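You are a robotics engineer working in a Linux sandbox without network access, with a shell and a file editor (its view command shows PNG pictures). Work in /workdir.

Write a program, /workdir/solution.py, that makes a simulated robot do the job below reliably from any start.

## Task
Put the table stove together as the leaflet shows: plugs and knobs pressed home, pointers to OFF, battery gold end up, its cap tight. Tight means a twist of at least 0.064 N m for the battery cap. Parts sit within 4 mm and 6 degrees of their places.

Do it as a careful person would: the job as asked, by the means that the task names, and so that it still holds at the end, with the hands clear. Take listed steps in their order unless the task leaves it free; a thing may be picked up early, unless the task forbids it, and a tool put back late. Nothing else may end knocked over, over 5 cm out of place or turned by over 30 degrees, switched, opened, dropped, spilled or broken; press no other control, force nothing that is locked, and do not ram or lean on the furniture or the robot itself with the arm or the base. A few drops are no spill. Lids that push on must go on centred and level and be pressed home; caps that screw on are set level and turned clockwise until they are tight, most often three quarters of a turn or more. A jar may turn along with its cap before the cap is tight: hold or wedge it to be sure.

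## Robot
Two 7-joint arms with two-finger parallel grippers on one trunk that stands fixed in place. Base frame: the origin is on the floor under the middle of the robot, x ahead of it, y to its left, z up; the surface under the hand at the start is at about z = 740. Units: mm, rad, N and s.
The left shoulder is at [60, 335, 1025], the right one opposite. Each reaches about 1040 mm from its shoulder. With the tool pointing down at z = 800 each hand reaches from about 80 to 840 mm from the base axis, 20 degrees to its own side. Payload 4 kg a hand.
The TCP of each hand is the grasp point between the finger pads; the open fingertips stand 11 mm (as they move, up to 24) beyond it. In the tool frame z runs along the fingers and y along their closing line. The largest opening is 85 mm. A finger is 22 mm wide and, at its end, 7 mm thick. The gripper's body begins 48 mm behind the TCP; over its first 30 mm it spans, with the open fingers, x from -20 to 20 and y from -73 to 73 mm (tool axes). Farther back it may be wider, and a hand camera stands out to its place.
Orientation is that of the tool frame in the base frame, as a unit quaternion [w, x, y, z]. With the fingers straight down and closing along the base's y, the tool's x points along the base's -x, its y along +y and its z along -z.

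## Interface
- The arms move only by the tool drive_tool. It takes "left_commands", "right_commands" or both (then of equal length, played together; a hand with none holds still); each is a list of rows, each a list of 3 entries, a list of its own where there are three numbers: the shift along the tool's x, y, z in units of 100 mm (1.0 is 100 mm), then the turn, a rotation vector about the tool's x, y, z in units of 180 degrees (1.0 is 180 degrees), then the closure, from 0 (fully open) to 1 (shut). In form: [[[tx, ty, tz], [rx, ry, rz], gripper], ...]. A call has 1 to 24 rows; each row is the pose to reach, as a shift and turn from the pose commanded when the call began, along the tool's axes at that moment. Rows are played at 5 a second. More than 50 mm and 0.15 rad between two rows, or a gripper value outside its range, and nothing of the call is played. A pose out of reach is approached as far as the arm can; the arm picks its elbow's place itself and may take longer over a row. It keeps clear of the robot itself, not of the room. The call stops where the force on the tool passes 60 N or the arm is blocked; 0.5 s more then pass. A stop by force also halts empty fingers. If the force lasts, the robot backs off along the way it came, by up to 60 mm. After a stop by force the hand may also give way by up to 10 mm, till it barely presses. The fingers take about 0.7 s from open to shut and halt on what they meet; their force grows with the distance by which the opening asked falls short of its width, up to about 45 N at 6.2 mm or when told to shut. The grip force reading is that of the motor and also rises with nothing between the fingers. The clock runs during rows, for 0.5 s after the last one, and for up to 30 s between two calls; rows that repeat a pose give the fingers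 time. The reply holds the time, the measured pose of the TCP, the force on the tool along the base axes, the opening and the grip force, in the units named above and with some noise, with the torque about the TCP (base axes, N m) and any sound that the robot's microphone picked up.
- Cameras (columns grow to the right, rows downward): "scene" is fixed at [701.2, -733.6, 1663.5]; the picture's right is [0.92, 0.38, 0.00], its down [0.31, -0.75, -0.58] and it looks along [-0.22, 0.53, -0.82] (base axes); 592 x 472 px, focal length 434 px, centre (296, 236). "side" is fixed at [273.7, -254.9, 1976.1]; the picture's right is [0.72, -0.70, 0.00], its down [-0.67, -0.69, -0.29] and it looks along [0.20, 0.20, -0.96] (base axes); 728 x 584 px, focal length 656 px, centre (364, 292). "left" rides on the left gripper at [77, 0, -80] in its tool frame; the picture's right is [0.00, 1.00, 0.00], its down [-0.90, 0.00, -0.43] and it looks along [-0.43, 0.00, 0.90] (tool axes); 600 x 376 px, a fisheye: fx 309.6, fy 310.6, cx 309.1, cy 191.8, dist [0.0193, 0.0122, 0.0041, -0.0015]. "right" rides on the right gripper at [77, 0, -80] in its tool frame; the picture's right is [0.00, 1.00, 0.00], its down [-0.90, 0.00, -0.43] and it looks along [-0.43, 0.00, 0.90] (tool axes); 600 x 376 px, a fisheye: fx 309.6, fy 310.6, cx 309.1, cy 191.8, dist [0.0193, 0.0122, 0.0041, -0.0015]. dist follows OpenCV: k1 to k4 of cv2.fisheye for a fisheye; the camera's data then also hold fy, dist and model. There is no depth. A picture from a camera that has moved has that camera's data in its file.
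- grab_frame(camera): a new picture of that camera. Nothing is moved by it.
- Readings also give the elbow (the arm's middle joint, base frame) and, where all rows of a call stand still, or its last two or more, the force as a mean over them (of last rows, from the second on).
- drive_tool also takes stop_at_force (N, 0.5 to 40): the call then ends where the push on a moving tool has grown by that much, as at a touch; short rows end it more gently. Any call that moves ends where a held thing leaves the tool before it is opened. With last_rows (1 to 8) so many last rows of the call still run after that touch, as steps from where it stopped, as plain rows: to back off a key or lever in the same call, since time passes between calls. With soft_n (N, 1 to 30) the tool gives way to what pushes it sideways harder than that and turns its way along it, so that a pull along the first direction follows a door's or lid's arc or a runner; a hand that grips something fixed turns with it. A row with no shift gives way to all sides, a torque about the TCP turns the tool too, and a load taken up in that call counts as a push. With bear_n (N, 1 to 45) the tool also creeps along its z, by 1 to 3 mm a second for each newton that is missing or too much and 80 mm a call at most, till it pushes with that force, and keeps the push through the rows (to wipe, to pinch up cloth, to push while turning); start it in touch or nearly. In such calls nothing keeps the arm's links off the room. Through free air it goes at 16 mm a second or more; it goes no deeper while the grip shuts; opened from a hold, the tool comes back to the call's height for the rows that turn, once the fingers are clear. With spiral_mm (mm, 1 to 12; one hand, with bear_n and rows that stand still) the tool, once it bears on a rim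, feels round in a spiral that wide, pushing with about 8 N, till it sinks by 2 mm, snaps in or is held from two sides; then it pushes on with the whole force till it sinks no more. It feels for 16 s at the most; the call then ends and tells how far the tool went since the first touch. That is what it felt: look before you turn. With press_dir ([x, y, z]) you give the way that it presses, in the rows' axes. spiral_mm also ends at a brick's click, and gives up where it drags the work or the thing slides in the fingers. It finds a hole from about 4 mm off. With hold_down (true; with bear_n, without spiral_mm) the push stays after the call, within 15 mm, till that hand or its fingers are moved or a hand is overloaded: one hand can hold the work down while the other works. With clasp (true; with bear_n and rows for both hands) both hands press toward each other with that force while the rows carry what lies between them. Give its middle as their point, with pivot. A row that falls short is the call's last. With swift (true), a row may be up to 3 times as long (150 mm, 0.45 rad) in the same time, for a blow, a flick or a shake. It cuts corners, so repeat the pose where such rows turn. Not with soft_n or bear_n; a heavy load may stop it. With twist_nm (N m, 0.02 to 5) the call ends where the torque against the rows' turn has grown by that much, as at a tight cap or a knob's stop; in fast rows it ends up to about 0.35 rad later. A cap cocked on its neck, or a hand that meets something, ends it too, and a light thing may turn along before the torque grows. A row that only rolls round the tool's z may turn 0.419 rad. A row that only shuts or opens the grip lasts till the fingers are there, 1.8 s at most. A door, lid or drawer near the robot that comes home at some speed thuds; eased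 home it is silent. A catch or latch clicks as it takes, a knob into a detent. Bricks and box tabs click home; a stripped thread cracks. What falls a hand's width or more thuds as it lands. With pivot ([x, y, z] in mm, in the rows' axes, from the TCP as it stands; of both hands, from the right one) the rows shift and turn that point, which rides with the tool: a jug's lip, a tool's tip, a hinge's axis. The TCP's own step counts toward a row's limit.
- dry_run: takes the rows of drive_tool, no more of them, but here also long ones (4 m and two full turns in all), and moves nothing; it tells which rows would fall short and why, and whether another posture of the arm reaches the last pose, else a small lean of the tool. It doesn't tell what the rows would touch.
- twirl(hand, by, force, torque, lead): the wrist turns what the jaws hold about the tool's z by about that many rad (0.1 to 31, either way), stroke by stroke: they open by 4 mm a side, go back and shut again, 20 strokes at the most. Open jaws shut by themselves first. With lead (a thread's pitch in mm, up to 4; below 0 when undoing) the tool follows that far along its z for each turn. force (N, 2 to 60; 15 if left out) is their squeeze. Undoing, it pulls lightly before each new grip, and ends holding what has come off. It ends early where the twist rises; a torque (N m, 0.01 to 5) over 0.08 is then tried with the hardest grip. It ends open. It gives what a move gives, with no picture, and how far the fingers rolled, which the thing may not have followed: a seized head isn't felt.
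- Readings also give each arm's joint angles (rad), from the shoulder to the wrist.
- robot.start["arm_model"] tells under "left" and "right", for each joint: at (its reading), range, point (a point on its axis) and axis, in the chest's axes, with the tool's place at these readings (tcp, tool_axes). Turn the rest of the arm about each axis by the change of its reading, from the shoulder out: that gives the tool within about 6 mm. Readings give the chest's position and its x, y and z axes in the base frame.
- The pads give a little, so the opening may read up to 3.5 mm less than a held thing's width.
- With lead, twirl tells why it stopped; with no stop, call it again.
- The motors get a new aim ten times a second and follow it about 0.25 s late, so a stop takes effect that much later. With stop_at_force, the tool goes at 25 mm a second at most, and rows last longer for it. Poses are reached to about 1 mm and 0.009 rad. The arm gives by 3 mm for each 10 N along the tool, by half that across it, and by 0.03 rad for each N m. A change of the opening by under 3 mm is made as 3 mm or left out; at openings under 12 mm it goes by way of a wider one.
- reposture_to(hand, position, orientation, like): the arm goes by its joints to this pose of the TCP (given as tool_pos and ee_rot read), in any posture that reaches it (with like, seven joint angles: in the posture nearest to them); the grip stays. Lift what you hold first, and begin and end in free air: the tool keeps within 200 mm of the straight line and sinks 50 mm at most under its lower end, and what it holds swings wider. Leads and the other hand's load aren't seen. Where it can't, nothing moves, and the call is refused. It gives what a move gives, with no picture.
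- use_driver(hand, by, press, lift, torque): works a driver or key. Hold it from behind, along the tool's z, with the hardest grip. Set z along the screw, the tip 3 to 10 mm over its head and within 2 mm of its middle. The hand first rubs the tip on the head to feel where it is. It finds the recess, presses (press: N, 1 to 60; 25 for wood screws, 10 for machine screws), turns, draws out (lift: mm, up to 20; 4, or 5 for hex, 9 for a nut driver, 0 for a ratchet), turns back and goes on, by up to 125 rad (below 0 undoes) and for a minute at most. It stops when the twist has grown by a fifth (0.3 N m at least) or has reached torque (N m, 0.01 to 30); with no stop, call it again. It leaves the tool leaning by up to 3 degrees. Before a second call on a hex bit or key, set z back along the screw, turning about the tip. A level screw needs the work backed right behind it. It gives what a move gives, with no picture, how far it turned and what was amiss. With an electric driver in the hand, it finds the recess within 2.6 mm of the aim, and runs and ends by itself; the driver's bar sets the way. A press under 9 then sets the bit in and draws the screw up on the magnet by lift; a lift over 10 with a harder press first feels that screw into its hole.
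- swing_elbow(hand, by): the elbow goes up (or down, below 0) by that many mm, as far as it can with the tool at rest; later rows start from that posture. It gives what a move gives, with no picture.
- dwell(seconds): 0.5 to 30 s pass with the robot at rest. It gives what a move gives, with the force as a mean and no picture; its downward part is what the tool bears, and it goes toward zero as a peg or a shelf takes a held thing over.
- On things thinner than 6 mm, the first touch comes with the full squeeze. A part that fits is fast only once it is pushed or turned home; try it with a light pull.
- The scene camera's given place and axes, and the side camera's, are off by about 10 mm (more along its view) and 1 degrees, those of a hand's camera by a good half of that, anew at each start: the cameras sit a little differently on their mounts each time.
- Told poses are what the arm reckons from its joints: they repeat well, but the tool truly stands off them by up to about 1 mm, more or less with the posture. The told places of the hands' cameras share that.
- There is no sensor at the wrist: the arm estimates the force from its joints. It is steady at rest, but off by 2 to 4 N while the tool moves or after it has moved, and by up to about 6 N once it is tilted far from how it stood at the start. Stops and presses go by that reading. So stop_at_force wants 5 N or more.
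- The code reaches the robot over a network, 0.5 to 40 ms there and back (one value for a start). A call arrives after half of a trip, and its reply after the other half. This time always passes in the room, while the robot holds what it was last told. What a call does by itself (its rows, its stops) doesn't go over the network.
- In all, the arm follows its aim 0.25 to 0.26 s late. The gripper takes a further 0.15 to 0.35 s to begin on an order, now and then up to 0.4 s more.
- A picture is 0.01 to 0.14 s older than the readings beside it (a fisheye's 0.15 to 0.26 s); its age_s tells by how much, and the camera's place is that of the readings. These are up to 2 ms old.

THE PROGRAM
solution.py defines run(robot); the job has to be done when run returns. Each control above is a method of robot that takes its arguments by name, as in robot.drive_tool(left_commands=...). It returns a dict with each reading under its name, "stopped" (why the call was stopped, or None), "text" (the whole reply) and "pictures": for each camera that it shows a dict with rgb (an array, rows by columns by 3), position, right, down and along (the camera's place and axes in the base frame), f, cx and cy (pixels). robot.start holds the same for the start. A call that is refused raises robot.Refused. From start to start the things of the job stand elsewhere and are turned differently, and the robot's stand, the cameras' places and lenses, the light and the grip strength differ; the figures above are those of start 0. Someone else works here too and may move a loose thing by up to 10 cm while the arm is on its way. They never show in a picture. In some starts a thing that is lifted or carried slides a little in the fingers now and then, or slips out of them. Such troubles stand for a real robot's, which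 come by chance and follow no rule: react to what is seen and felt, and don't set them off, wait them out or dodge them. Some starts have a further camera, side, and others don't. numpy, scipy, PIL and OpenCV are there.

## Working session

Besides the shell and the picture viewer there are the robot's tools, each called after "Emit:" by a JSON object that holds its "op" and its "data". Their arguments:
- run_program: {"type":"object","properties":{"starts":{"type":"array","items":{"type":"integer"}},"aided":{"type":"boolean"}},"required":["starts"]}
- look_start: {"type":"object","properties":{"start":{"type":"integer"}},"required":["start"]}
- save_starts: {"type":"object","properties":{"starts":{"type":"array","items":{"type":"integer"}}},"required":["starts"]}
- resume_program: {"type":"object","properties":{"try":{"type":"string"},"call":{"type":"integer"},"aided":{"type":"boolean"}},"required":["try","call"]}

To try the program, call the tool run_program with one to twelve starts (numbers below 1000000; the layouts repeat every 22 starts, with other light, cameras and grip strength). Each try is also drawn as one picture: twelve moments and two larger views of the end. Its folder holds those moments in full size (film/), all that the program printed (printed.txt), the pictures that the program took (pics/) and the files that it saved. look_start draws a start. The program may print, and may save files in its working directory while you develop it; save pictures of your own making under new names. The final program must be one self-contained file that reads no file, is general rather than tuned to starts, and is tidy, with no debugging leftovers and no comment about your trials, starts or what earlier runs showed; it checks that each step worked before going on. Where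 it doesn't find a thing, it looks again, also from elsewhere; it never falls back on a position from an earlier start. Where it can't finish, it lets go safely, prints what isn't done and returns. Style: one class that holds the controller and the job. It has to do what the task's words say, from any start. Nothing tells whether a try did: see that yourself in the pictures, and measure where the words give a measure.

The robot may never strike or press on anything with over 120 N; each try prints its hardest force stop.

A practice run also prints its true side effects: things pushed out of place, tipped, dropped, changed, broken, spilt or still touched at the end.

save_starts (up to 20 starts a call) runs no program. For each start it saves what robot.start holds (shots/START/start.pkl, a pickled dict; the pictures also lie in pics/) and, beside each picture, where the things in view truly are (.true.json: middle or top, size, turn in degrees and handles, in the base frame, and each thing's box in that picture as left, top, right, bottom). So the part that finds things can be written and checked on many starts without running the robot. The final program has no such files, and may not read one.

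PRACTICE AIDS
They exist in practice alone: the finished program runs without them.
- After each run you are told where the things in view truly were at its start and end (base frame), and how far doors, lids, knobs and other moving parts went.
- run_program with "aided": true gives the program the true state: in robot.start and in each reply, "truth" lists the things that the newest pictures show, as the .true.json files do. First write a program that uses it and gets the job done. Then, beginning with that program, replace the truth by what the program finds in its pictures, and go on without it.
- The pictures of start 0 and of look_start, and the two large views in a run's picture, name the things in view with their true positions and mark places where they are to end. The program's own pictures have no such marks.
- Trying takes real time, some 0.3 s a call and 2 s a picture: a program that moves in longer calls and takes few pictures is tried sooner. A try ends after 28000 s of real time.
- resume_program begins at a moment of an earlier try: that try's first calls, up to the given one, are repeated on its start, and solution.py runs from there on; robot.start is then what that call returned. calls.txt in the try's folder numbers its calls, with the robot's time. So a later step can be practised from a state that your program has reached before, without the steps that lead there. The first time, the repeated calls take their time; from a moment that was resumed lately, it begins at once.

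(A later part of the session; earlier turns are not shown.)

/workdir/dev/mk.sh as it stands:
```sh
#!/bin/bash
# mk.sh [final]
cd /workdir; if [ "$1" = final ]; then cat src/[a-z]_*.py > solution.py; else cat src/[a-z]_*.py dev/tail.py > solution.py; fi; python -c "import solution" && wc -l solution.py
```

```bash
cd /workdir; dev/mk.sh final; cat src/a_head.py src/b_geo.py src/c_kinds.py
```

```text
1801 solution.py
"""Puts the table stove together as its leaflet shows.

The hand cameras survey the table and are calibrated on the fingers and the stove. Each part is found by
fitting its outline, looked at again before it is taken and above its seat, set down by feel, and checked.
Lengths are in mm, angles in rad, forces in N.
"""
from collections import Counter
from contextlib import suppress
from itertools import product
from types import SimpleNamespace as Record

import cv2
import numpy as np
from scipy.spatial.transform import Rotation

TABLE = 740.0
TOP = TABLE + 62.0                      # the stove's top
EAVES = TOP + 27.0                      # below this there is room under the burner heads and the pan rests
UP = np.array([0.0, 0.0, 1.0])
ALL_ROUND = np.arange(24) * np.pi / 12
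SIDE = {"left": 1, "right": -1}
CAMERA = np.array([77.0, 0.0, -80.0])  # in the tool's frame
SHOULDER = {hand: np.array([60.0, 330.0 * side, 1025.0]) for hand, side in SIDE.items()}

# Log RGB to lightness, warmth and redness; a tone weighs these to tell a thing from what lies round it.
TONES = np.array([[1 / 3, 1, 1], [1 / 3, 0, -1], [1 / 3, -1, 0]], np.float32)
DARK, BLACK, LIGHT, WARM = (-1.0, 0.0, 0.0), (-1.0, -1.2, 0.0), (1.0, 0.0, 0.0), (0.0, 1.0, 0.0)
GREY, PALE, GOLD, ANY = (0.0, -3.0, 0.0), (0.8, -2.0, 0.0), (0.5, 1.0, 0.0), (0.0, 0.0, 0.0)
RED = (0.0, -0.4, 1.0)


# ---------------------------------------------------------------- geometry

def wrap(angle, period=2 * np.pi):
    return (angle + period / 2) % period - period / 2


def heading(vector):
    return np.arctan2(vector[1], vector[0])


def unit(vector):
    return vector / (np.linalg.norm(vector, axis=-1, keepdims=True) + 1e-9)


def level(angle):
    """The level unit vector(s) of that heading."""
    return np.stack([np.cos(angle), np.sin(angle), np.zeros_like(angle)], -1)


def about_z(angle):
    c, s = np.cos(angle), np.sin(angle)
    return np.array([[c, -s, 0], [s, c, 0], [0, 0, 1]])


def placed(points, pose):
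    """Points of a thing's own frame, when it stands at pose (x, y, z of its foot, yaw)."""
    return np.asarray(points, float) @ about_z(pose[3]).T + pose[:3]


def tool_axes(turn):
    """Tool axes for (heading of the camera's side, lean toward that side, lean across it)."""
    down = about_z(turn[0]) * [1, -1, -1]
    return down @ Rotation.from_rotvec([turn[2], turn[1], 0]).as_matrix()


def turn_of(axes):
    """The heading and leans that give these tool axes."""
    _, _, z, w = Rotation.from_matrix(axes * [1, -1, -1]).as_quat()
    bearing = wrap(2 * np.arctan2(z, w))
    roll, pitch, _ = Rotation.from_matrix(tool_axes((bearing, 0, 0)).T @ axes).as_rotvec()
    return np.array([bearing, pitch, roll])


def fingertip(opening):
    """How far the fingertips stand beyond the TCP."""
    return np.sqrt(56.0 ** 2 - (opening / 2 - 6.5) ** 2) - 31.8


def solve(residuals, x, scale):
    """One Gauss-Newton step that gives little weight to residuals beyond scale."""
    r = residuals(x)
    jac = np.stack([(residuals(x + 1e-3 * e) - r) / 1e-3 for e in np.eye(len(x))], 1)
    step = np.zeros(len(x))
    for _ in range(8):
        weighted = jac.T / (1 + ((r + jac @ step) / scale) ** 2)
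        step = -np.linalg.solve(weighted @ jac + 1e-2 * np.eye(len(x)), weighted @ r)
    return x + step


# ---------------------------------------------------------------- cameras

def camera_axes(picture):
    return np.array([picture["right"], picture["down"], picture["along"]], float)


def make_view(picture, hand, tcp, tool, opening, lever):
    """A hand camera's picture with its geometry and the part of it that the fingers leave free.
    lever: from the TCP to the camera, in the camera's axes."""
    axes = camera_axes(picture)
    view = Record(hand=hand, tcp=tcp, tool=tool, opening=opening, cover=np.zeros(picture["rgb"].shape[:2], np.float32),
                  colour=cv2.GaussianBlur(picture["rgb"].astype(np.float32), (0, 0), 0.7) + 16,
                  focal=np.array([picture["f"], picture["fy"]]), centre=np.array([picture["cx"], picture["cy"]]),
                  dist=np.r_[np.array(picture["dist"])[::-1], 1.0], told_place=tcp + lever @ axes, told_axes=axes)
    return mask_fingers(mounted(view, np.zeros(6)), margin=12)


def changed(record, **entries):
    return Record(**{**vars(record), **entries})


def mounted(view, mount, offset=0.0):
    """The view with its camera shifted (mm) and turned (0.01 rad) on its mount."""
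    axes = Rotation.from_rotvec(mount[3:] / 100).as_matrix() @ view.told_axes
    return changed(view, axes=axes, place=view.told_place + mount[:3] @ view.told_axes + offset)


def project(view, points):
    local = (points - view.place) @ view.axes.T
    radius = np.hypot(local[..., 0], local[..., 1]) + 1e-9
    angle = np.minimum(np.arctan2(radius, local[..., 2]), 1.5)
    return view.centre + view.focal * local[..., :2] * (angle * np.polyval(view.dist, angle ** 2) / radius)[..., None]


def sample(image, pixels):
    """Values of an image at a 2-D array of pixels; 0 outside it."""
    return cv2.remap(image, pixels.astype(np.float32), None, cv2.INTER_LINEAR)


def painted(view, image, solids, values):
    """An image with a value at the pixels of each convex solid (an array of corners)."""
    image = image.copy()
    for corners, value in zip(solids, values):
        cv2.fillConvexPoly(image, cv2.convexHull(project(view, corners).astype(np.int32)), value)
    return image


def masked(view, solids):
    return changed(view, free=painted(view, view.free, solids, [0] * len(solids)))


def covered(view, solids):
    """The view in which these solids hide whatever is lower than their tops."""
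    solids = sorted(solids, key=lambda corners: corners[:, 2].max())
    return changed(view, cover=painted(view, view.cover, solids, [corners[:, 2].max() - 2 for corners in solids]))


def in_sight(view, points, pixels):
    return (sample(view.free, pixels) > 0.99) & (points[..., 2] > sample(view.cover, pixels))


def box_points(xs, ys, zs):
    return np.stack(np.meshgrid(xs, ys, zs), -1).reshape(-1, 3).astype(float)


def mask_fingers(view, margin=1.0):
    view.free = np.zeros(view.colour.shape[:2], np.float32)
    view.free[3:-3, 3:-3] = 1
    inner, tip = view.opening / 2 - margin, fingertip(view.opening) + margin
    finger = box_points([-11 - margin, 11 + margin], [inner, inner + 8 + 2 * margin], [tip - 45, tip])
    links = box_points([-16 - margin, 16 + margin], [inner, inner + 45], [-70, tip - 36])
    return masked(view, [solid * [1, side, 1] @ view.tool.T + view.tcp
                         for solid in (finger, links) for side in (1, -1)])


# ---------------------------------------------------------------- outlines
# An outline is an array of rows: point, tangent and tone. Seen from above, its inside is on the tangent's left.

def edges(points, tangents, tone):
    return np.hstack(np.broadcast_arrays(points, tangents, np.array([tone])))


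def line(start, end, tone, count=6):
    start, span = np.array(start, float), np.subtract(end, start)
    return edges(start + (np.arange(count)[:, None] + 0.5) / count * span, unit(span), tone)


def rectangle(x0, x1, y0, y1, z, tone, pitch=5.0):
    corners = np.array([[x0, y0, z], [x1, y0, z], [x1, y1, z], [x0, y1, z]])
    return np.vstack([line(a, b, tone, int(np.ceil(np.linalg.norm(b - a) / pitch)))
                      for a, b in zip(corners, np.roll(corners, -1, 0))])


def circle(radius, z, tone):
    """A level circle; with a negative radius it is a hole, and the tone lies round it."""
    angles = np.linspace(0, 2 * np.pi, int(20 + abs(radius) / 2), endpoint=False)
    return edges(abs(radius) * level(angles) + z * UP, np.sign(radius) * level(angles + np.pi / 2), tone)


def facing(rim, eye):
    """For each point of a circle, whether an upright wall there faces the eye."""
    return ((eye - rim[:, :3]) * np.cross(rim[:, 3:6], UP)).sum(1) > 0


def flanks(radius, z0, z1, tone, eye):
    """The two straight sides of an upright cylinder's silhouette."""
    away = np.hypot(eye[0], eye[1])
    count = int((z1 - z0) * away / np.linalg.norm(eye) / 2) if away > radius else 0
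    half = np.arccos(radius / max(away, radius))
    a, b = radius * level(heading(eye) + half), radius * level(heading(eye) - half)
    return np.vstack([line(a + z0 * UP, a + z1 * UP, tone, count), line(b + z1 * UP, b + z0 * UP, tone, count)])


def drum(radius, z0, z1, tone, eye):
    """The silhouette of an upright cylinder."""
    foot, top = circle(radius, z0, tone), circle(radius, z1, tone)
    return np.vstack([foot[facing(foot, eye)], top[~facing(top, eye)], flanks(radius, z0, z1, tone, eye)])


def moved(outline, pose):
    return np.hstack([placed(outline[:, :3], pose), outline[:, 3:6] @ about_z(pose[3]).T, outline[:, 6:]])


def seen_from(view, pose):
    """The camera's place in the frame of a thing at that pose."""
    return (view.place - pose[:3]) @ about_z(pose[3])


def match(view, outline, reach):
    """Looks across each outline point, reach pixels each way, for an edge of its tone."""
    pixels = project(view, outline[:, :3])
    along = project(view, outline[:, :3] + 0.1 * outline[:, 3:6]) - pixels
    inward = unit(along[:, ::-1] * [1, -1])
    steps = np.arange(-reach - 1.5, reach + 1.6, 0.5)
    across = pixels[:, None] + inward[:, None] * steps[:, None]
    colour = sample(view.colour, across) + 1
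    change = (colour[:, 4:] - colour[:, :-4]) / colour.mean(1, keepdims=True) @ TONES
    tone = outline[:, None, 6:]
    rise = np.where(tone.any(2), (change * tone).sum(2), np.linalg.norm(change * [1.5, 2.0, 0.0], axis=2))
    middle, steps = rise[:, 1:-1], steps[3:-3]
    peaks = np.clip(middle, 0, None) * (middle >= rise[:, :-2]) * (middle >= rise[:, 2:])
    rows, best = np.arange(len(pixels)), np.argmax(peaks * np.exp(-0.5 * (steps / reach) ** 2), 1)
    before, at, after = rise[rows, best], rise[rows, best + 1], rise[rows, best + 2]
    offset = steps[best] + 0.25 * np.clip((before - after) / (before - 2 * at + after - 1e-6), -1, 1)
    visible = sample(view.free, across).min(1) > 0.99
    return Record(pixels=pixels + inward * offset[:, None], inward=inward, offset=offset, visible=visible,
                  weight=visible * np.clip((peaks[rows, best] - 0.04) / 0.12, 0, 1))


def misfit(view, points, found):
    return found.weight * ((project(view, points) - found.pixels) * found.inward).sum(1)


# ---------------------------------------------------------------- the stove and its parts

def bore(radius, z0, z1, tone, eye):
    """What is seen of the edge of a shallow hole right through a thing of that tone."""
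    foot, top = circle(-radius, z0, tone), circle(-radius, z1, tone)
    return np.vstack([foot[facing(foot, eye)], top[~facing(top, eye)]])


def head_outline(radius):
    hole = circle(11.3, 23, DARK)
    return lambda eye: [drum(radius, 11.5, 23, WARM, eye), hole[facing(hole, eye)][::2]]


def rest_outline(eye):
    prong = np.vstack([line([40, -3, 60], [76, -3, 60], DARK), line([76, 3, 60], [40, 3, 60], DARK)])
    prongs = np.vstack([moved(prong, [0, 0, 0, np.pi / 4 + k * np.pi / 2]) for k in range(4)])
    prongs[:, 2] = np.where(facing(prongs, eye), 54, 64)
    return [drum(84, 0, 7, DARK, eye), bore(77, 0, 7, DARK, eye), prongs]


def ring_outline(eye):
    top = circle(21, 7, ANY)
    return [top[~facing(top, eye)], circle(-11.5, 7, ANY)]


def knob_outline(eye):
    return [drum(18, 0, 12, BLACK, eye), rectangle(1, 15, -1.7, 1.7, 28, LIGHT, pitch=1.7)]


def block_outline(eye):
    return [rectangle(-20, 20, -60, 60, 20, ANY, pitch=7), moved(circle(8.2, 20, DARK), [0, -40, 0, 0])]


def kind(radius, height, outline, hole=0.0, look=None, period=None, width=None, tips=None):
    """look: class, band of radii and height by which it shows from above. period: of its yaw, if that matters.
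    width: between the jaws. tips: height of the fingertips over its foot when it is held."""
    return Record(radius=radius, height=height, outline=outline, hole=hole, look=look, period=period,
                  width=width or 2 * radius, tips=tips)


KINDS = {
    "jet": kind(8.5, 15, lambda eye: [drum(8.5, 0, 15, WARM, eye)]),
    "hole": kind(4.9, 0, lambda eye: [circle(4.9, 0, DARK)]),
    "collar": kind(10.6, 6, lambda eye: [drum(10.6, 0, 5.5, DARK, eye)]),
    "stem": kind(3, 15, lambda eye: [drum(2.8, 7, 14.5, GOLD, eye)]),
    "tube": kind(10.6, 36, lambda eye: [drum(10.6, 0, 36, DARK, eye)]),
    "block": kind(63, 20, block_outline, look=("red", 0, 20, 20), period=2 * np.pi),
    "throat": kind(19, 28, lambda eye: [circle(18.8, 28, ANY), circle(-15.6, 28, PALE)],
                   look=("grey", 14, 19, 28), tips=10),
    "spark plug": kind(4, 50, lambda eye: [drum(4, 0, 44, ANY, eye)], tips=31),
    "drip tray": kind(75, 13, lambda eye: [circle(75, 13, GREY), circle(71, 13, ANY), circle(-50, 1, GREY)], hole=50,
                      look=("grey", 50, 75, 8), width=4.4, tips=5.5),
    "big head": kind(35, 23, head_outline(35), look=("warm", 11, 35, 21), tips=10),
    "small head": kind(27, 23, head_outline(27), look=("warm", 11, 27, 21), tips=10),
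    "big cap": kind(34, 13, lambda eye: [drum(34, 6.3, 13, BLACK, eye)], look=("dark", 0, 34, 11), tips=7.5),
    "small cap": kind(26, 13, lambda eye: [drum(26, 6.3, 13, BLACK, eye)], look=("dark", 0, 26, 11), tips=7.5),
    "simmer cap": kind(14, 18, lambda eye: [drum(14, 10, 18, WARM, eye)], look=("warm", 0, 14, 16), tips=11),
    "pan rest": kind(84, 64, rest_outline, hole=77, look=("dark", 77, 84, 4), period=np.pi / 2, width=6, tips=49),
    "chrome ring": kind(23, 7, ring_outline, look=("grey", 12, 22, 7), tips=-0.5),
    "knob": kind(18, 28, knob_outline, look=("dark", 0, 18, 10), period=2 * np.pi, width=12, tips=14.5),
    "battery": kind(7, 50, lambda eye: [drum(7, 0, 49, WARM, eye)], look=("warm", 0, 7, 25), tips=38),
    "battery cap": kind(15, 16, lambda eye: [drum(15, 0, 16, BLACK, eye)], look=("dark", 0, 15, 10), tips=4),
}

# Places on the stove's top, in its frame: x away from the robot, y to the left.
STOVE_HALF = np.array([130.0, 230.0])
FITTINGS = [("jet", 30, 120), ("jet", 30, -120), ("hole", 72, 120), ("hole", 72, -120),
            ("collar", -98, 45), ("collar", -98, -45), ("stem", -98, 45), ("stem", -98, -45), ("tube", -95, -180)]
BLOCK_HALF = np.array([20.0, 60.0])
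PLUGS_IN_BLOCK = [(0, 40, 5), (0, 0, 5)]
THREAD = 5.7                            # how far the battery cap goes down as it is screwed on


def step(name, x, y, seat, entry, onto):
    """seat: height of the part's foot over the stove's top when it is home. entry: where it first meets its seat."""
    return Record(name=name, place=np.array([x, y, seat], float), entry=TOP + entry, onto=onto)


LEAFLET = [
    step("throat", 30, 120, 0, 15, "jet"), step("throat", 30, -120, 0, 15, "jet"),
    step("spark plug", 72, -120, -18, 0, "hole"), step("spark plug", 72, 120, -18, 0, "hole"),
    step("drip tray", 30, 120, 0, 4, "throat"), step("drip tray", 30, -120, 0, 4, "throat"),
    step("big head", 30, 120, 17, 28, "throat"), step("small head", 30, -120, 17, 28, "throat"),
    step("big cap", 30, 120, 34, 40, "big head"), step("small cap", 30, -120, 34, 40, "small head"),
    step("simmer cap", 30, 120, 37, 47, "big cap"),
    step("pan rest", 30, 120, 0, 13, "big cap"), step("pan rest", 30, -120, 0, 13, "small cap"),
    step("chrome ring", -98, -45, 0, 5.5, "collar"), step("chrome ring", -98, 45, 0, 5.5, "collar"),
    step("knob", -98, 45, 7, 15, "stem"), step("knob", -98, -45, 7, 15, "stem"),
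    step("battery", -95, -180, -18, 36, "tube"),
    step("battery cap", -95, -180, 30, 36, "tube"),
]


def hulls(name, pose):
    """Convex solids that enclose a thing at that pose with 2 mm to spare, each as an array of corners."""
    radius, top = KINDS[name].radius + 2, KINDS[name].height + 2
    if name == "block":
        return [placed(box_points([-22, 22], [-62, 62], [0, top]), pose)]
    if name not in ("throat", "drip tray", "pan rest"):
        return [placed(np.vstack([circle(radius, z, ANY)[:, :3] for z in (0, top)]), pose)]
    wall = [radius - (10 if name == "pan rest" else 7), radius]
    boxes = [((wall, [-radius / 7, radius / 7], [0, 9 if name == "pan rest" else top]), yaw) for yaw in ALL_ROUND]
    if name == "pan rest":
        boxes += product([(wall, [-5, 5], [0, top]), ([36, radius], [-5, 5], [52, top])], ALL_ROUND[3::6])
    return [placed(box_points(*box), pose + [0, 0, 0, yaw]) for box, yaw in boxes]


def stove_outline(eye):
    rim = rectangle(-STOVE_HALF[0], STOVE_HALF[0], -STOVE_HALF[1], STOVE_HALF[1], 0, GREY, pitch=15)
    return [rim] + [moved(piece, [x, y, 0, 0]) for name, x, y in FITTINGS
                    for piece in KINDS[name].outline(eye - [x, y, 0])]


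def finger_outline(view):
    tip, halves = fingertip(view.opening), []
    for side in (1, -1):
        y = side * view.opening / 2
        half = np.vstack([line([9, y, tip], [-9, y, tip], DARK, 8), line([-11, y, tip - 2], [-11, y, tip - 30], DARK, 10)])
        halves.append(edges(half[:, :3] @ view.tool.T + view.tcp, side * half[:, 3:6] @ view.tool.T, DARK))
    return np.vstack(halves)
```

```bash
cd /workdir; cat src/d_find.py src/e_plan.py
```

```text
# ---------------------------------------------------------------- finding things

CELL = 2.0
GRID = np.stack(np.mgrid[140:1040:CELL, -850:850:CELL, 0:1], -1)[:, :, 0]


def thing_at(name, pose, mounted=False, slot=None, score=1.0):
    """slot: for a plug, its place in the block."""
    return Record(name=name, pose=pose, mounted=mounted, slot=slot, score=score)


def outline_in(view, shape, pose):
    return np.vstack(shape(seen_from(view, pose)))


def unsigned(shape):
    """The same outline for any background."""
    return lambda eye: [piece * np.repeat([1, 1, 0], 3) for piece in shape(eye)]


def agreement(view, shape, pose):
    """The share of an outline that the picture bears out; what is hidden beyond half of it counts against it."""
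    found = match(view, moved(outline_in(view, shape, pose), pose), 2)
    hits = (found.weight * np.exp(-0.5 * (found.offset / 0.9) ** 2)).sum()
    return hits / max(found.visible.sum(), 0.5 * len(found.visible))


def fit(view, shape, pose, free=(0, 1), reaches=(6, 3, 2)):
    """Moves the free entries of a pose until the outline lies on the picture's edges."""
    pose, units = np.array(pose, float), np.diag([1, 1, 1, 0.02])[list(free)]
    for reach in reaches:
        outline = outline_in(view, shape, pose)
        found = match(view, moved(outline, pose), reach)
        pose = pose + solve(lambda x: np.r_[misfit(view, placed(outline[:, :3], pose + x @ units), found), 0.2 * x],
                            np.zeros(len(free)), reach / 3) @ units
    return pose, agreement(view, shape, pose)


def locate(view, shape, pose, with_yaw=False, reaches=(9, 5, 3, 2)):
    """Fits an outline that may be some mm from where it is expected, by its tones and by any edge."""
    both, results = (shape, unsigned(shape)), []
    for by in both:
        fitted, _ = fit(view, by, pose, (0, 1, 3) if with_yaw else (0, 1), reaches)
        results.append((fitted, [agreement(view, judge, fitted) for judge in both]))
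    fitted, scores = max(results, key=lambda result: sum(result[1]))
    return fitted, max(scores)


def faces_right_way(view, name, pose):
    """A knob's bar looks much alike from both ends: the half with the pointer is the lighter one."""
    ways = level(np.r_[0, np.pi + np.linspace(-0.45, 0.45, 5)])
    bar = placed(ways[:, None] * np.arange(4, 12)[:, None] + KINDS["knob"].height * UP, pose)
    return name != "knob" or sample(view.colour, project(view, bar)).mean((1, 2)).argmax() == 0


def near_stove(stove, margin):
    return (np.abs(((GRID - stove[:3]) @ about_z(stove[3]))[..., :2]) < STOVE_HALF + margin).all(-1)


def overhead(view, z, stride=1):
    """The view's tones on the grid at height z, and how far each cell can be trusted."""
    points = (GRID[::stride, ::stride] + z * UP).astype(np.float32)
    pixels, rays = project(view, points), points - view.place
    steepness = rays[..., 2] ** 2 / (rays ** 2).sum(-1)
    return np.log(sample(view.colour, pixels) + 1) @ TONES, (sample(view.free, pixels) > 0.99) * steepness ** 8


def mosaic(views, z, table_tones):
    """Maps of how dark, warm, red and grey the plane at height z looks beside the table."""
    total, weights = 0.0, 1e-6
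    for view in views:
        tones, weight = overhead(view, z)
        total, weights = total + (tones - table_tones[view.hand]) * weight[..., None], weights + weight
    light, warm, red = np.moveaxis(total / weights[..., None], -1, 0)
    maps = {"dark": (-light - 1.5 * warm - 0.6) / 0.6, "warm": (warm - 0.2) / 0.3,
            "red": (red - 0.06) / 0.1, "grey": -warm / 0.15}
    return {name: np.clip(values, 0, 1).astype(np.float32) for name, values in maps.items()}


def table_tone(views):
    """The commonest tone beside the middle of the work place."""
    layers = [overhead(view, TABLE, 5) for view in views]
    x, y = GRID[::5, ::5, 0], GRID[::5, ::5, 1]
    table = (np.abs(x - 570) < 270) & (np.abs(np.abs(y) - 450) < 130)
    return np.median(np.vstack([tones[table & (weight > 0.01)] for tones, weight in layers]), 0)


def peaks(score, count, apart):
    score, cells = score.astype(np.float32), []
    for _ in range(count):
        _, best, _, (column, row) = cv2.minMaxLoc(score)
        if best > 0.08:
            cells.append(GRID[row, column, :2])
        cv2.circle(score, (column, row), int(apart / CELL), 0, -1)
    return cells


def find_rectangle(shade, half, z, yaws):
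    """The pose at which a rectangle stands out best in a map, and how well (up to 1)."""
    span = np.arange(-half.sum(), half.sum() + 1, CELL)
    patch = np.stack(np.meshgrid(span, span, indexing="ij"), -1)
    results = []
    for yaw in yaws:
        beyond = (np.abs(patch @ about_z(yaw)[:2, :2]) - half).max(-1)
        inside, outside = (beyond < 0) & (beyond > -14), (beyond > 0) & (beyond < 14)
        score = cv2.filter2D(shade, -1, inside / inside.sum() - outside / outside.sum())
        _, best, _, (column, row) = cv2.minMaxLoc(score)
        results.append((np.r_[GRID[row, column, :2], z, yaw], best))
    return max(results, key=lambda result: result[1])


def calibrate(views, stove):
    """Fits both camera mounts and the stove's pose to the bare stove and the fingers in all views."""
    def camera(x, i):
        return mounted(views[i], x[:6] if views[i].hand == "left" else x[6:12], x[15 + 3 * i:][:3])

    def pose(x):
        return np.array([x[12], x[13], TOP, x[14] / 100])

    def residuals(x):
        rows = [x[:12] * np.repeat([0.1, 0.5, 0.1, 0.5], 3), 1.5 * x[15:]]
        for i, (outline, on_stove, fingers, on_fingers) in enumerate(sightings):
            view = camera(x, i)
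            rows += [misfit(view, placed(outline[:, :3], pose(x)), on_stove),
                     misfit(view, fingers[:, :3] + x[15 + 3 * i:][:3], on_fingers) * (finger_reach > 0)]
        return np.concatenate(rows)

    x = np.r_[np.zeros(12), stove[:2], 100 * stove[3], np.zeros(3 * len(views))]
    for reach, finger_reach in (16, 0), (10, 0), (6, 0), (3, 0), (3, 8), (3, 4), (2, 2), (2, 2):
        sightings = []
        for i in range(len(views)):
            view = camera(x, i)
            outline, fingers = outline_in(view, stove_outline, pose(x)), finger_outline(view)
            on_stove = match(view, moved(outline, pose(x)), reach)
            view.free = np.ones_like(view.free)
            sightings.append((outline, on_stove, fingers, match(view, fingers, max(finger_reach, 1))))
        x = solve(residuals, x, max(reach, finger_reach) / 3)
    return {"left": x[:6], "right": x[6:12]}, pose(x)


def clearest(views, name, pose, count, share=0.6):
    """The views that show a thing at that pose best."""
    rim = placed(circle(KINDS[name].radius + 4, KINDS[name].height / 2, ANY)[None, :, :3], pose)
    merits = []
    for view in views:
        ray = view.place - pose[:3]
        merits.append(in_sight(view, rim, project(view, rim)).mean() ** 3 * ray[2] ** 2 / np.linalg.norm(ray) ** 3)
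    return [views[i] for i in np.argsort(merits)[::-1][:count] if merits[i] >= share * max(merits)]


def examine(views, name, pose):
    """Fits a thing of unknown yaw near a pose; gives its pose and how well the views agree with it."""
    shape, period, results = KINDS[name].outline, KINDS[name].period, []
    for view in clearest(views, name, pose, 3):
        if period and not results:
            tries = [fit(view, shape, pose + [0, 0, 0, k * period / 18], (0, 1, 3)) for k in range(18)]
            results.append(max(tries, key=lambda result: result[1] * faces_right_way(view, name, result[0])))
        else:
            results.append(fit(view, shape, results[0][0] if period else pose, (0, 1, 3) if period else (0, 1)))
    poses, scores = map(np.array, zip(*results))
    return np.average(poses, 0, scores ** 4 + 1e-9), scores.mean()


def candidates(views, name, maps, allowed):
    """Places on the table that look like the thing, each examined by its outline."""
    colour, inner, outer, _ = KINDS[name].look
    if name == "block":
        poses = [find_rectangle(maps[colour] * allowed, BLOCK_HALF, TABLE, np.arange(0, np.pi, 0.1))[0]]
    else:
        span = np.arange(-(outer // CELL + 5), outer // CELL + 6) * CELL
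        radius = np.hypot(*np.meshgrid(span, span))
        band = (radius >= inner) & (radius <= outer)
        beside = ((radius > outer + 2) & (radius < outer + 8)) | ((radius < inner - 2) & (radius > inner - 8))
        score = cv2.filter2D(maps[colour], -1, band / band.sum() - beside / beside.sum())
        poses = [np.r_[xy, TABLE, 0.0] for xy in peaks(score * allowed, 9, outer + 5)]
    found = [examine(views, name, pose) for pose in poses]
    return [thing_at(name, pose, score=score) for pose, score in found]


def overlap(a, b):
    """Whether two things on the table would stand in each other."""
    small, large = sorted((a, b), key=lambda thing: KINDS[thing.name].radius)
    offset, radius = (small.pose - large.pose)[:3] @ about_z(large.pose[3]), KINDS[small.name].radius
    if large.name == "block":
        return np.linalg.norm(np.maximum(np.abs(offset[:2]) - BLOCK_HALF, 0)) < radius - 3
    radius = BLOCK_HALF[0] if small.name == "block" else radius
    return KINDS[large.name].hole - radius + 3 < np.hypot(*offset[:2]) < KINDS[large.name].radius + radius - 5


def merit(things):
    return sum(thing.score - 0.4 + 0.002 * KINDS[thing.name].radius for thing in things)


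def share_out(options, names, known):
    """The best options for these names, no two in the same place."""
    wanted, found = list(names), []
    for option in sorted(options, key=lambda thing: -merit([thing])):
        if option.score > 0.5 and option.name in wanted and not any(overlap(option, other) for other in known + found):
            wanted.remove(option.name)
            found.append(option)
    return found


def find_things(views, table_tones, names, known, allowed):
    """Looks on the table for one thing for each name given, apart from the things already known.
    A likeness is dropped where the things as a whole are explained better without it."""
    maps, options = {}, []
    for name in dict.fromkeys(names):
        z = 9 * round(KINDS[name].look[3] / 9)
        if z not in maps:
            maps[z] = mosaic(views, TABLE + z, table_tones)
        options += candidates(views, name, maps[z], allowed)
    for choice in share_out(options, names, known):
        others = [option for option in options if option is not choice]
        options = max(options, others, key=lambda some: merit(share_out(some, names, known)))
    return share_out(options, names, known)


def table_top(grey):
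    """The cells of the table, which is warmer in tone than the floor round it."""
    bare = grey < 0.5
    rows = bare[:, np.abs(GRID[0, :, 1]) < 550].mean(1) > 0.3
    gaps = np.cumsum(bare[np.abs(GRID[:, 0, 0] - 620) < 280].mean(0) < 0.5)
    columns = (gaps == gaps[len(gaps) // 2]) & (np.abs(GRID[0, :, 1]) < 800)
    return cv2.dilate(np.outer(rows, columns).astype(np.uint8), np.ones((9, 9))) > 0


def wall_heights(table):
    """A wall may stand close by either side of the table."""
    beside = cv2.dilate(table.any(0).astype(np.uint8)[None], np.ones((1, 35))) == 0
    return TABLE + 700.0 * beside


def leaflet_heights(grey, stove):
    """The leaflet leans behind the stove: a ramp that rises from the near edge of its pale sheet."""
    offset = GRID - stove[:3]
    behind = (offset[..., 0] > STOVE_HALF[0] + 70) & (np.abs(offset[..., 1]) < 480)
    pale = ((cv2.blur(grey, (3, 3)) > 0.5) & behind).astype(np.uint8)
    sheet = cv2.morphologyEx(pale, cv2.MORPH_CLOSE, np.ones((1, 15)))
    sheet = cv2.morphologyEx(sheet, cv2.MORPH_OPEN, np.ones((3, 90)))
    return TABLE + np.minimum(2.0 * CELL * np.maximum.accumulate(sheet, 0).cumsum(0), 300)


# ---------------------------------------------------------------- choosing grips

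BLOCKED = 20.0                          # the cost of a pose in which the hand would touch something


def cells(points):
    index = np.rint((points[..., :2] - GRID[0, 0, :2]) / CELL).astype(int)
    return np.clip(index[..., 0], 0, GRID.shape[0] - 1), np.clip(index[..., 1], 0, GRID.shape[1] - 1)


def depths(heights, points):
    """How deep points lie in a height map; below 0 they are in the air.
    A map may have two layers: one for what is below the eaves, and one for the rest."""
    tops, z = heights[cells(points)], points[..., 2]
    return (tops if heights.ndim == 2 else np.where(z < EAVES, tops[..., 0], tops[..., 1])) - z


def slab(x, y, z, pitch=CELL):
    """Points that fill a box, given by its three ranges."""
    return box_points(*[np.linspace(low, high, int(np.ceil((high - low) / pitch)) + 1) for low, high in (x, y, z)])


def top_points(name):
    """Points that cover a thing as it is seen from above."""
    shape = KINDS[name]
    if name == "block":
        return slab((-20, 20), (-60, 60), (20, 20), 1.4)
    points = slab((-shape.radius, shape.radius), (-shape.radius, shape.radius), (shape.height, shape.height), 1.4)
    radius = np.hypot(points[:, 0], points[:, 1])
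    solid = radius >= shape.hole
    hollow, floor = {"drip tray": (70, 1), "throat": (15.6, 15)}.get(name, (0, 0))
    points[radius < hollow, 2] = floor
    if name == "pan rest":
        prongs = (np.abs(np.abs(points[:, 0]) - np.abs(points[:, 1])) < 4.5) & (radius > 38)
        points[~prongs, 2] = 7
        solid |= prongs
    return points[solid & (radius <= shape.radius)]


def height_map(ground, stove, things):
    """The height of whatever stands within 2 mm of each cell of the grid."""
    heights = np.where(near_stove(stove, 0), TOP, ground).astype(np.float32)
    inlet = placed(slab((57, 63), (-255, -230), (-20, -20), 1.4), stove)
    for points in [inlet] + [placed(top_points(thing.name), thing.pose) for thing in things]:
        np.maximum.at(heights, cells(points), points[:, 2])
    return cv2.dilate(heights, np.ones((3, 3)))


def hand_points(opening):
    """Points on the underside of the fingers, their links, the body, the camera and the forearm."""
    inner, tip = opening / 2, fingertip(opening)
    half = np.vstack([slab((-11, 11), (inner, inner + 7), (tip, tip), 3),
                      slab((-11, 11), (inner, inner + 14), (tip - 36, tip - 6), 5),
                      slab((-20, 20), (inner, inner + 24), (tip - 36, tip - 36), 5),
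                      slab((-20, 20), (0, 66 + opening / 11), (-48, -48), 5),
                      slab((-40, 40), (0, 45), (-70, -70), 6), slab((40, 108), (0, 28), (-64, -64), 6)])
    forearm = [circle(55, z, ANY)[:, :3] for z in range(-110, -320, -40)]
    return np.vstack([half, half * [1, -1, 1], *forearm])


def wrist_from_shoulder(hand, tcp, turn):
    return tcp - 309.5 * tool_axes(turn)[:, 2] - SHOULDER[hand]


def strain(hand, tcp, turn):
    """A cost for nearing the limits of the arm's reach, its wrist or the other arm; infinite beyond them."""
    wrist = wrist_from_shoulder(hand, tcp, turn)
    twist = abs(wrap(turn[0] - heading(wrist)))
    near, far = np.linalg.norm(wrist), np.linalg.norm(wrist + max(TOP + 100 - tcp[2], 0) * UP)
    across = -SIDE[hand] * (wrist + SHOULDER[hand])[1]
    if twist > 2.6 or near < 262 or far > 722 or across > 320 or wrist[0] < min(140 + 0.5 * across, 280):
        return np.inf
    return 0.05 * twist + max(twist - 2.1, 0) + max(320 - near, far - 670, 0) / 60 + max(across - 100, 0) / 250


def crowding(layers, points, tcp, turn):
    """A cost for how near the hand comes to things, by height maps with ever wider margins."""
    points = points @ tool_axes(turn).T + tcp
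    index, cost = cells(points), 0.0
    floor = TOP if points[:, 2].min() > TOP - 2 else TABLE
    for heights, weight in zip(layers, (BLOCKED, 1.5, 0.5)):
        under = heights[index]
        depth = np.where(under > floor, under + 2 - points[:, 2], 0).max()
        cost += weight * (depth > 0) * (1 + depth / 50)
    return cost


def shortfall(heights, points, tcp, turn):
    """How far the hand would have to rise to be clear."""
    return depths(heights, points @ tool_axes(turn).T + tcp).max()


def with_margins(heights):
    return [heights] + [cv2.dilate(heights, cv2.getStructuringElement(cv2.MORPH_ELLIPSE, (n, n))) for n in (5, 11)]


def grips(name):
    """Ways to hold a part: the lean, and the TCP's place from its foot in axes that head with the camera."""
    shape = KINDS[name]
    holds = {"drip tray": [((0, -71), 0.35), ((0, 71), -0.35)], "pan rest": [((-50, 0), 0.0)]}.get(name, [((0, 0), 0.0)])
    for pitch in (0, 0.1, -0.1, 0.2, -0.2, 0.3, -0.3, 0.4, -0.4, 0.5, 0.6, 0.7):
        for xy, roll in holds:
            along = tool_axes((0, pitch, roll))[:, 2]
            tips = max(shape.tips, 11 * abs(np.sin(pitch)) - 0.5)
            middle = min(max(shape.height - tips, 0) / 2, 8)
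            ahead = np.tan(pitch) * middle + (np.clip((tips - shape.tips) / np.tan(pitch), -7, 7) if pitch else 0)
            offset = np.r_[xy, tips] + [ahead, 0, 0] - along * fingertip(shape.width)
            yield Record(lean=(pitch, roll), width=shape.width, offset=offset, cost=abs(pitch) * (4 + 6 * abs(pitch)))


def stance(grip, foot, bearing):
    """The TCP and turn for a part with its foot at that place."""
    return foot[:3] + about_z(bearing) @ grip.offset, np.array([bearing, *grip.lean])


def bearings(name, yaw):
    """Headings that the camera's side can have on a part, in groups that hold it alike."""
    if name == "knob":
        return [[yaw], [yaw + np.pi]]
    if name == "pan rest":
        return [yaw + np.pi / 4 + np.arange(4) * np.pi / 2]
    return [ALL_ROUND]


def jaws(name):
    """The openings with which a part is approached and let go."""
    width = KINDS[name].width
    return {"drip tray": (14, 13), "pan rest": (24, 18)}.get(name, (min(width + 14, 85), width + 9))


def best_stance(hand, grip, foot, headings, layers, points, failed=()):
    """The least cost at which a hand holds a part with its foot at that place, and the heading for it."""
    options = []
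    for bearing in headings:
        tcp, turn = stance(grip, foot, bearing)
        cost = strain(hand, tcp, turn) + sum(abs(wrap(bearing - other)) < 0.5 for other in failed)
        options.append((cost + crowding(layers, points, tcp, turn) if cost < np.inf else cost, bearing))
    return min(options)


def plan_grip(part, seat, heights, busy_hand, failed=()):
    """The hand, grip and headings that take a part and set it on its seat with the most room to spare.
    heights: a height map for both places, or one for each."""
    layers, best = [with_margins(each) for each in heights], Record(cost=np.inf)
    taking, leaving = [hand_points(opening) for opening in jaws(part.name)]
    for grip in grips(part.name):
        for hand in SIDE:
            cost, own = grip.cost + 0.3 * (hand != busy_hand), [other for other in failed if other.hand == hand]
            for here, there in zip(bearings(part.name, part.pose[3]), bearings(part.name, seat[3])):
                if cost >= best.cost:
                    continue
                take_cost, take = best_stance(hand, grip, part.pose, here, layers[0], taking, [g.take for g in own])
                leave_cost, leave = best_stance(hand, grip, seat, there, layers[-1], leaving, [g.leave for g in own])
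                if cost + take_cost + leave_cost < best.cost:
                    best = Record(hand=hand, lean=grip.lean, offset=grip.offset, take=take, leave=leave,
                                  cost=cost + take_cost + leave_cost, width=grip.width)
    return best
```

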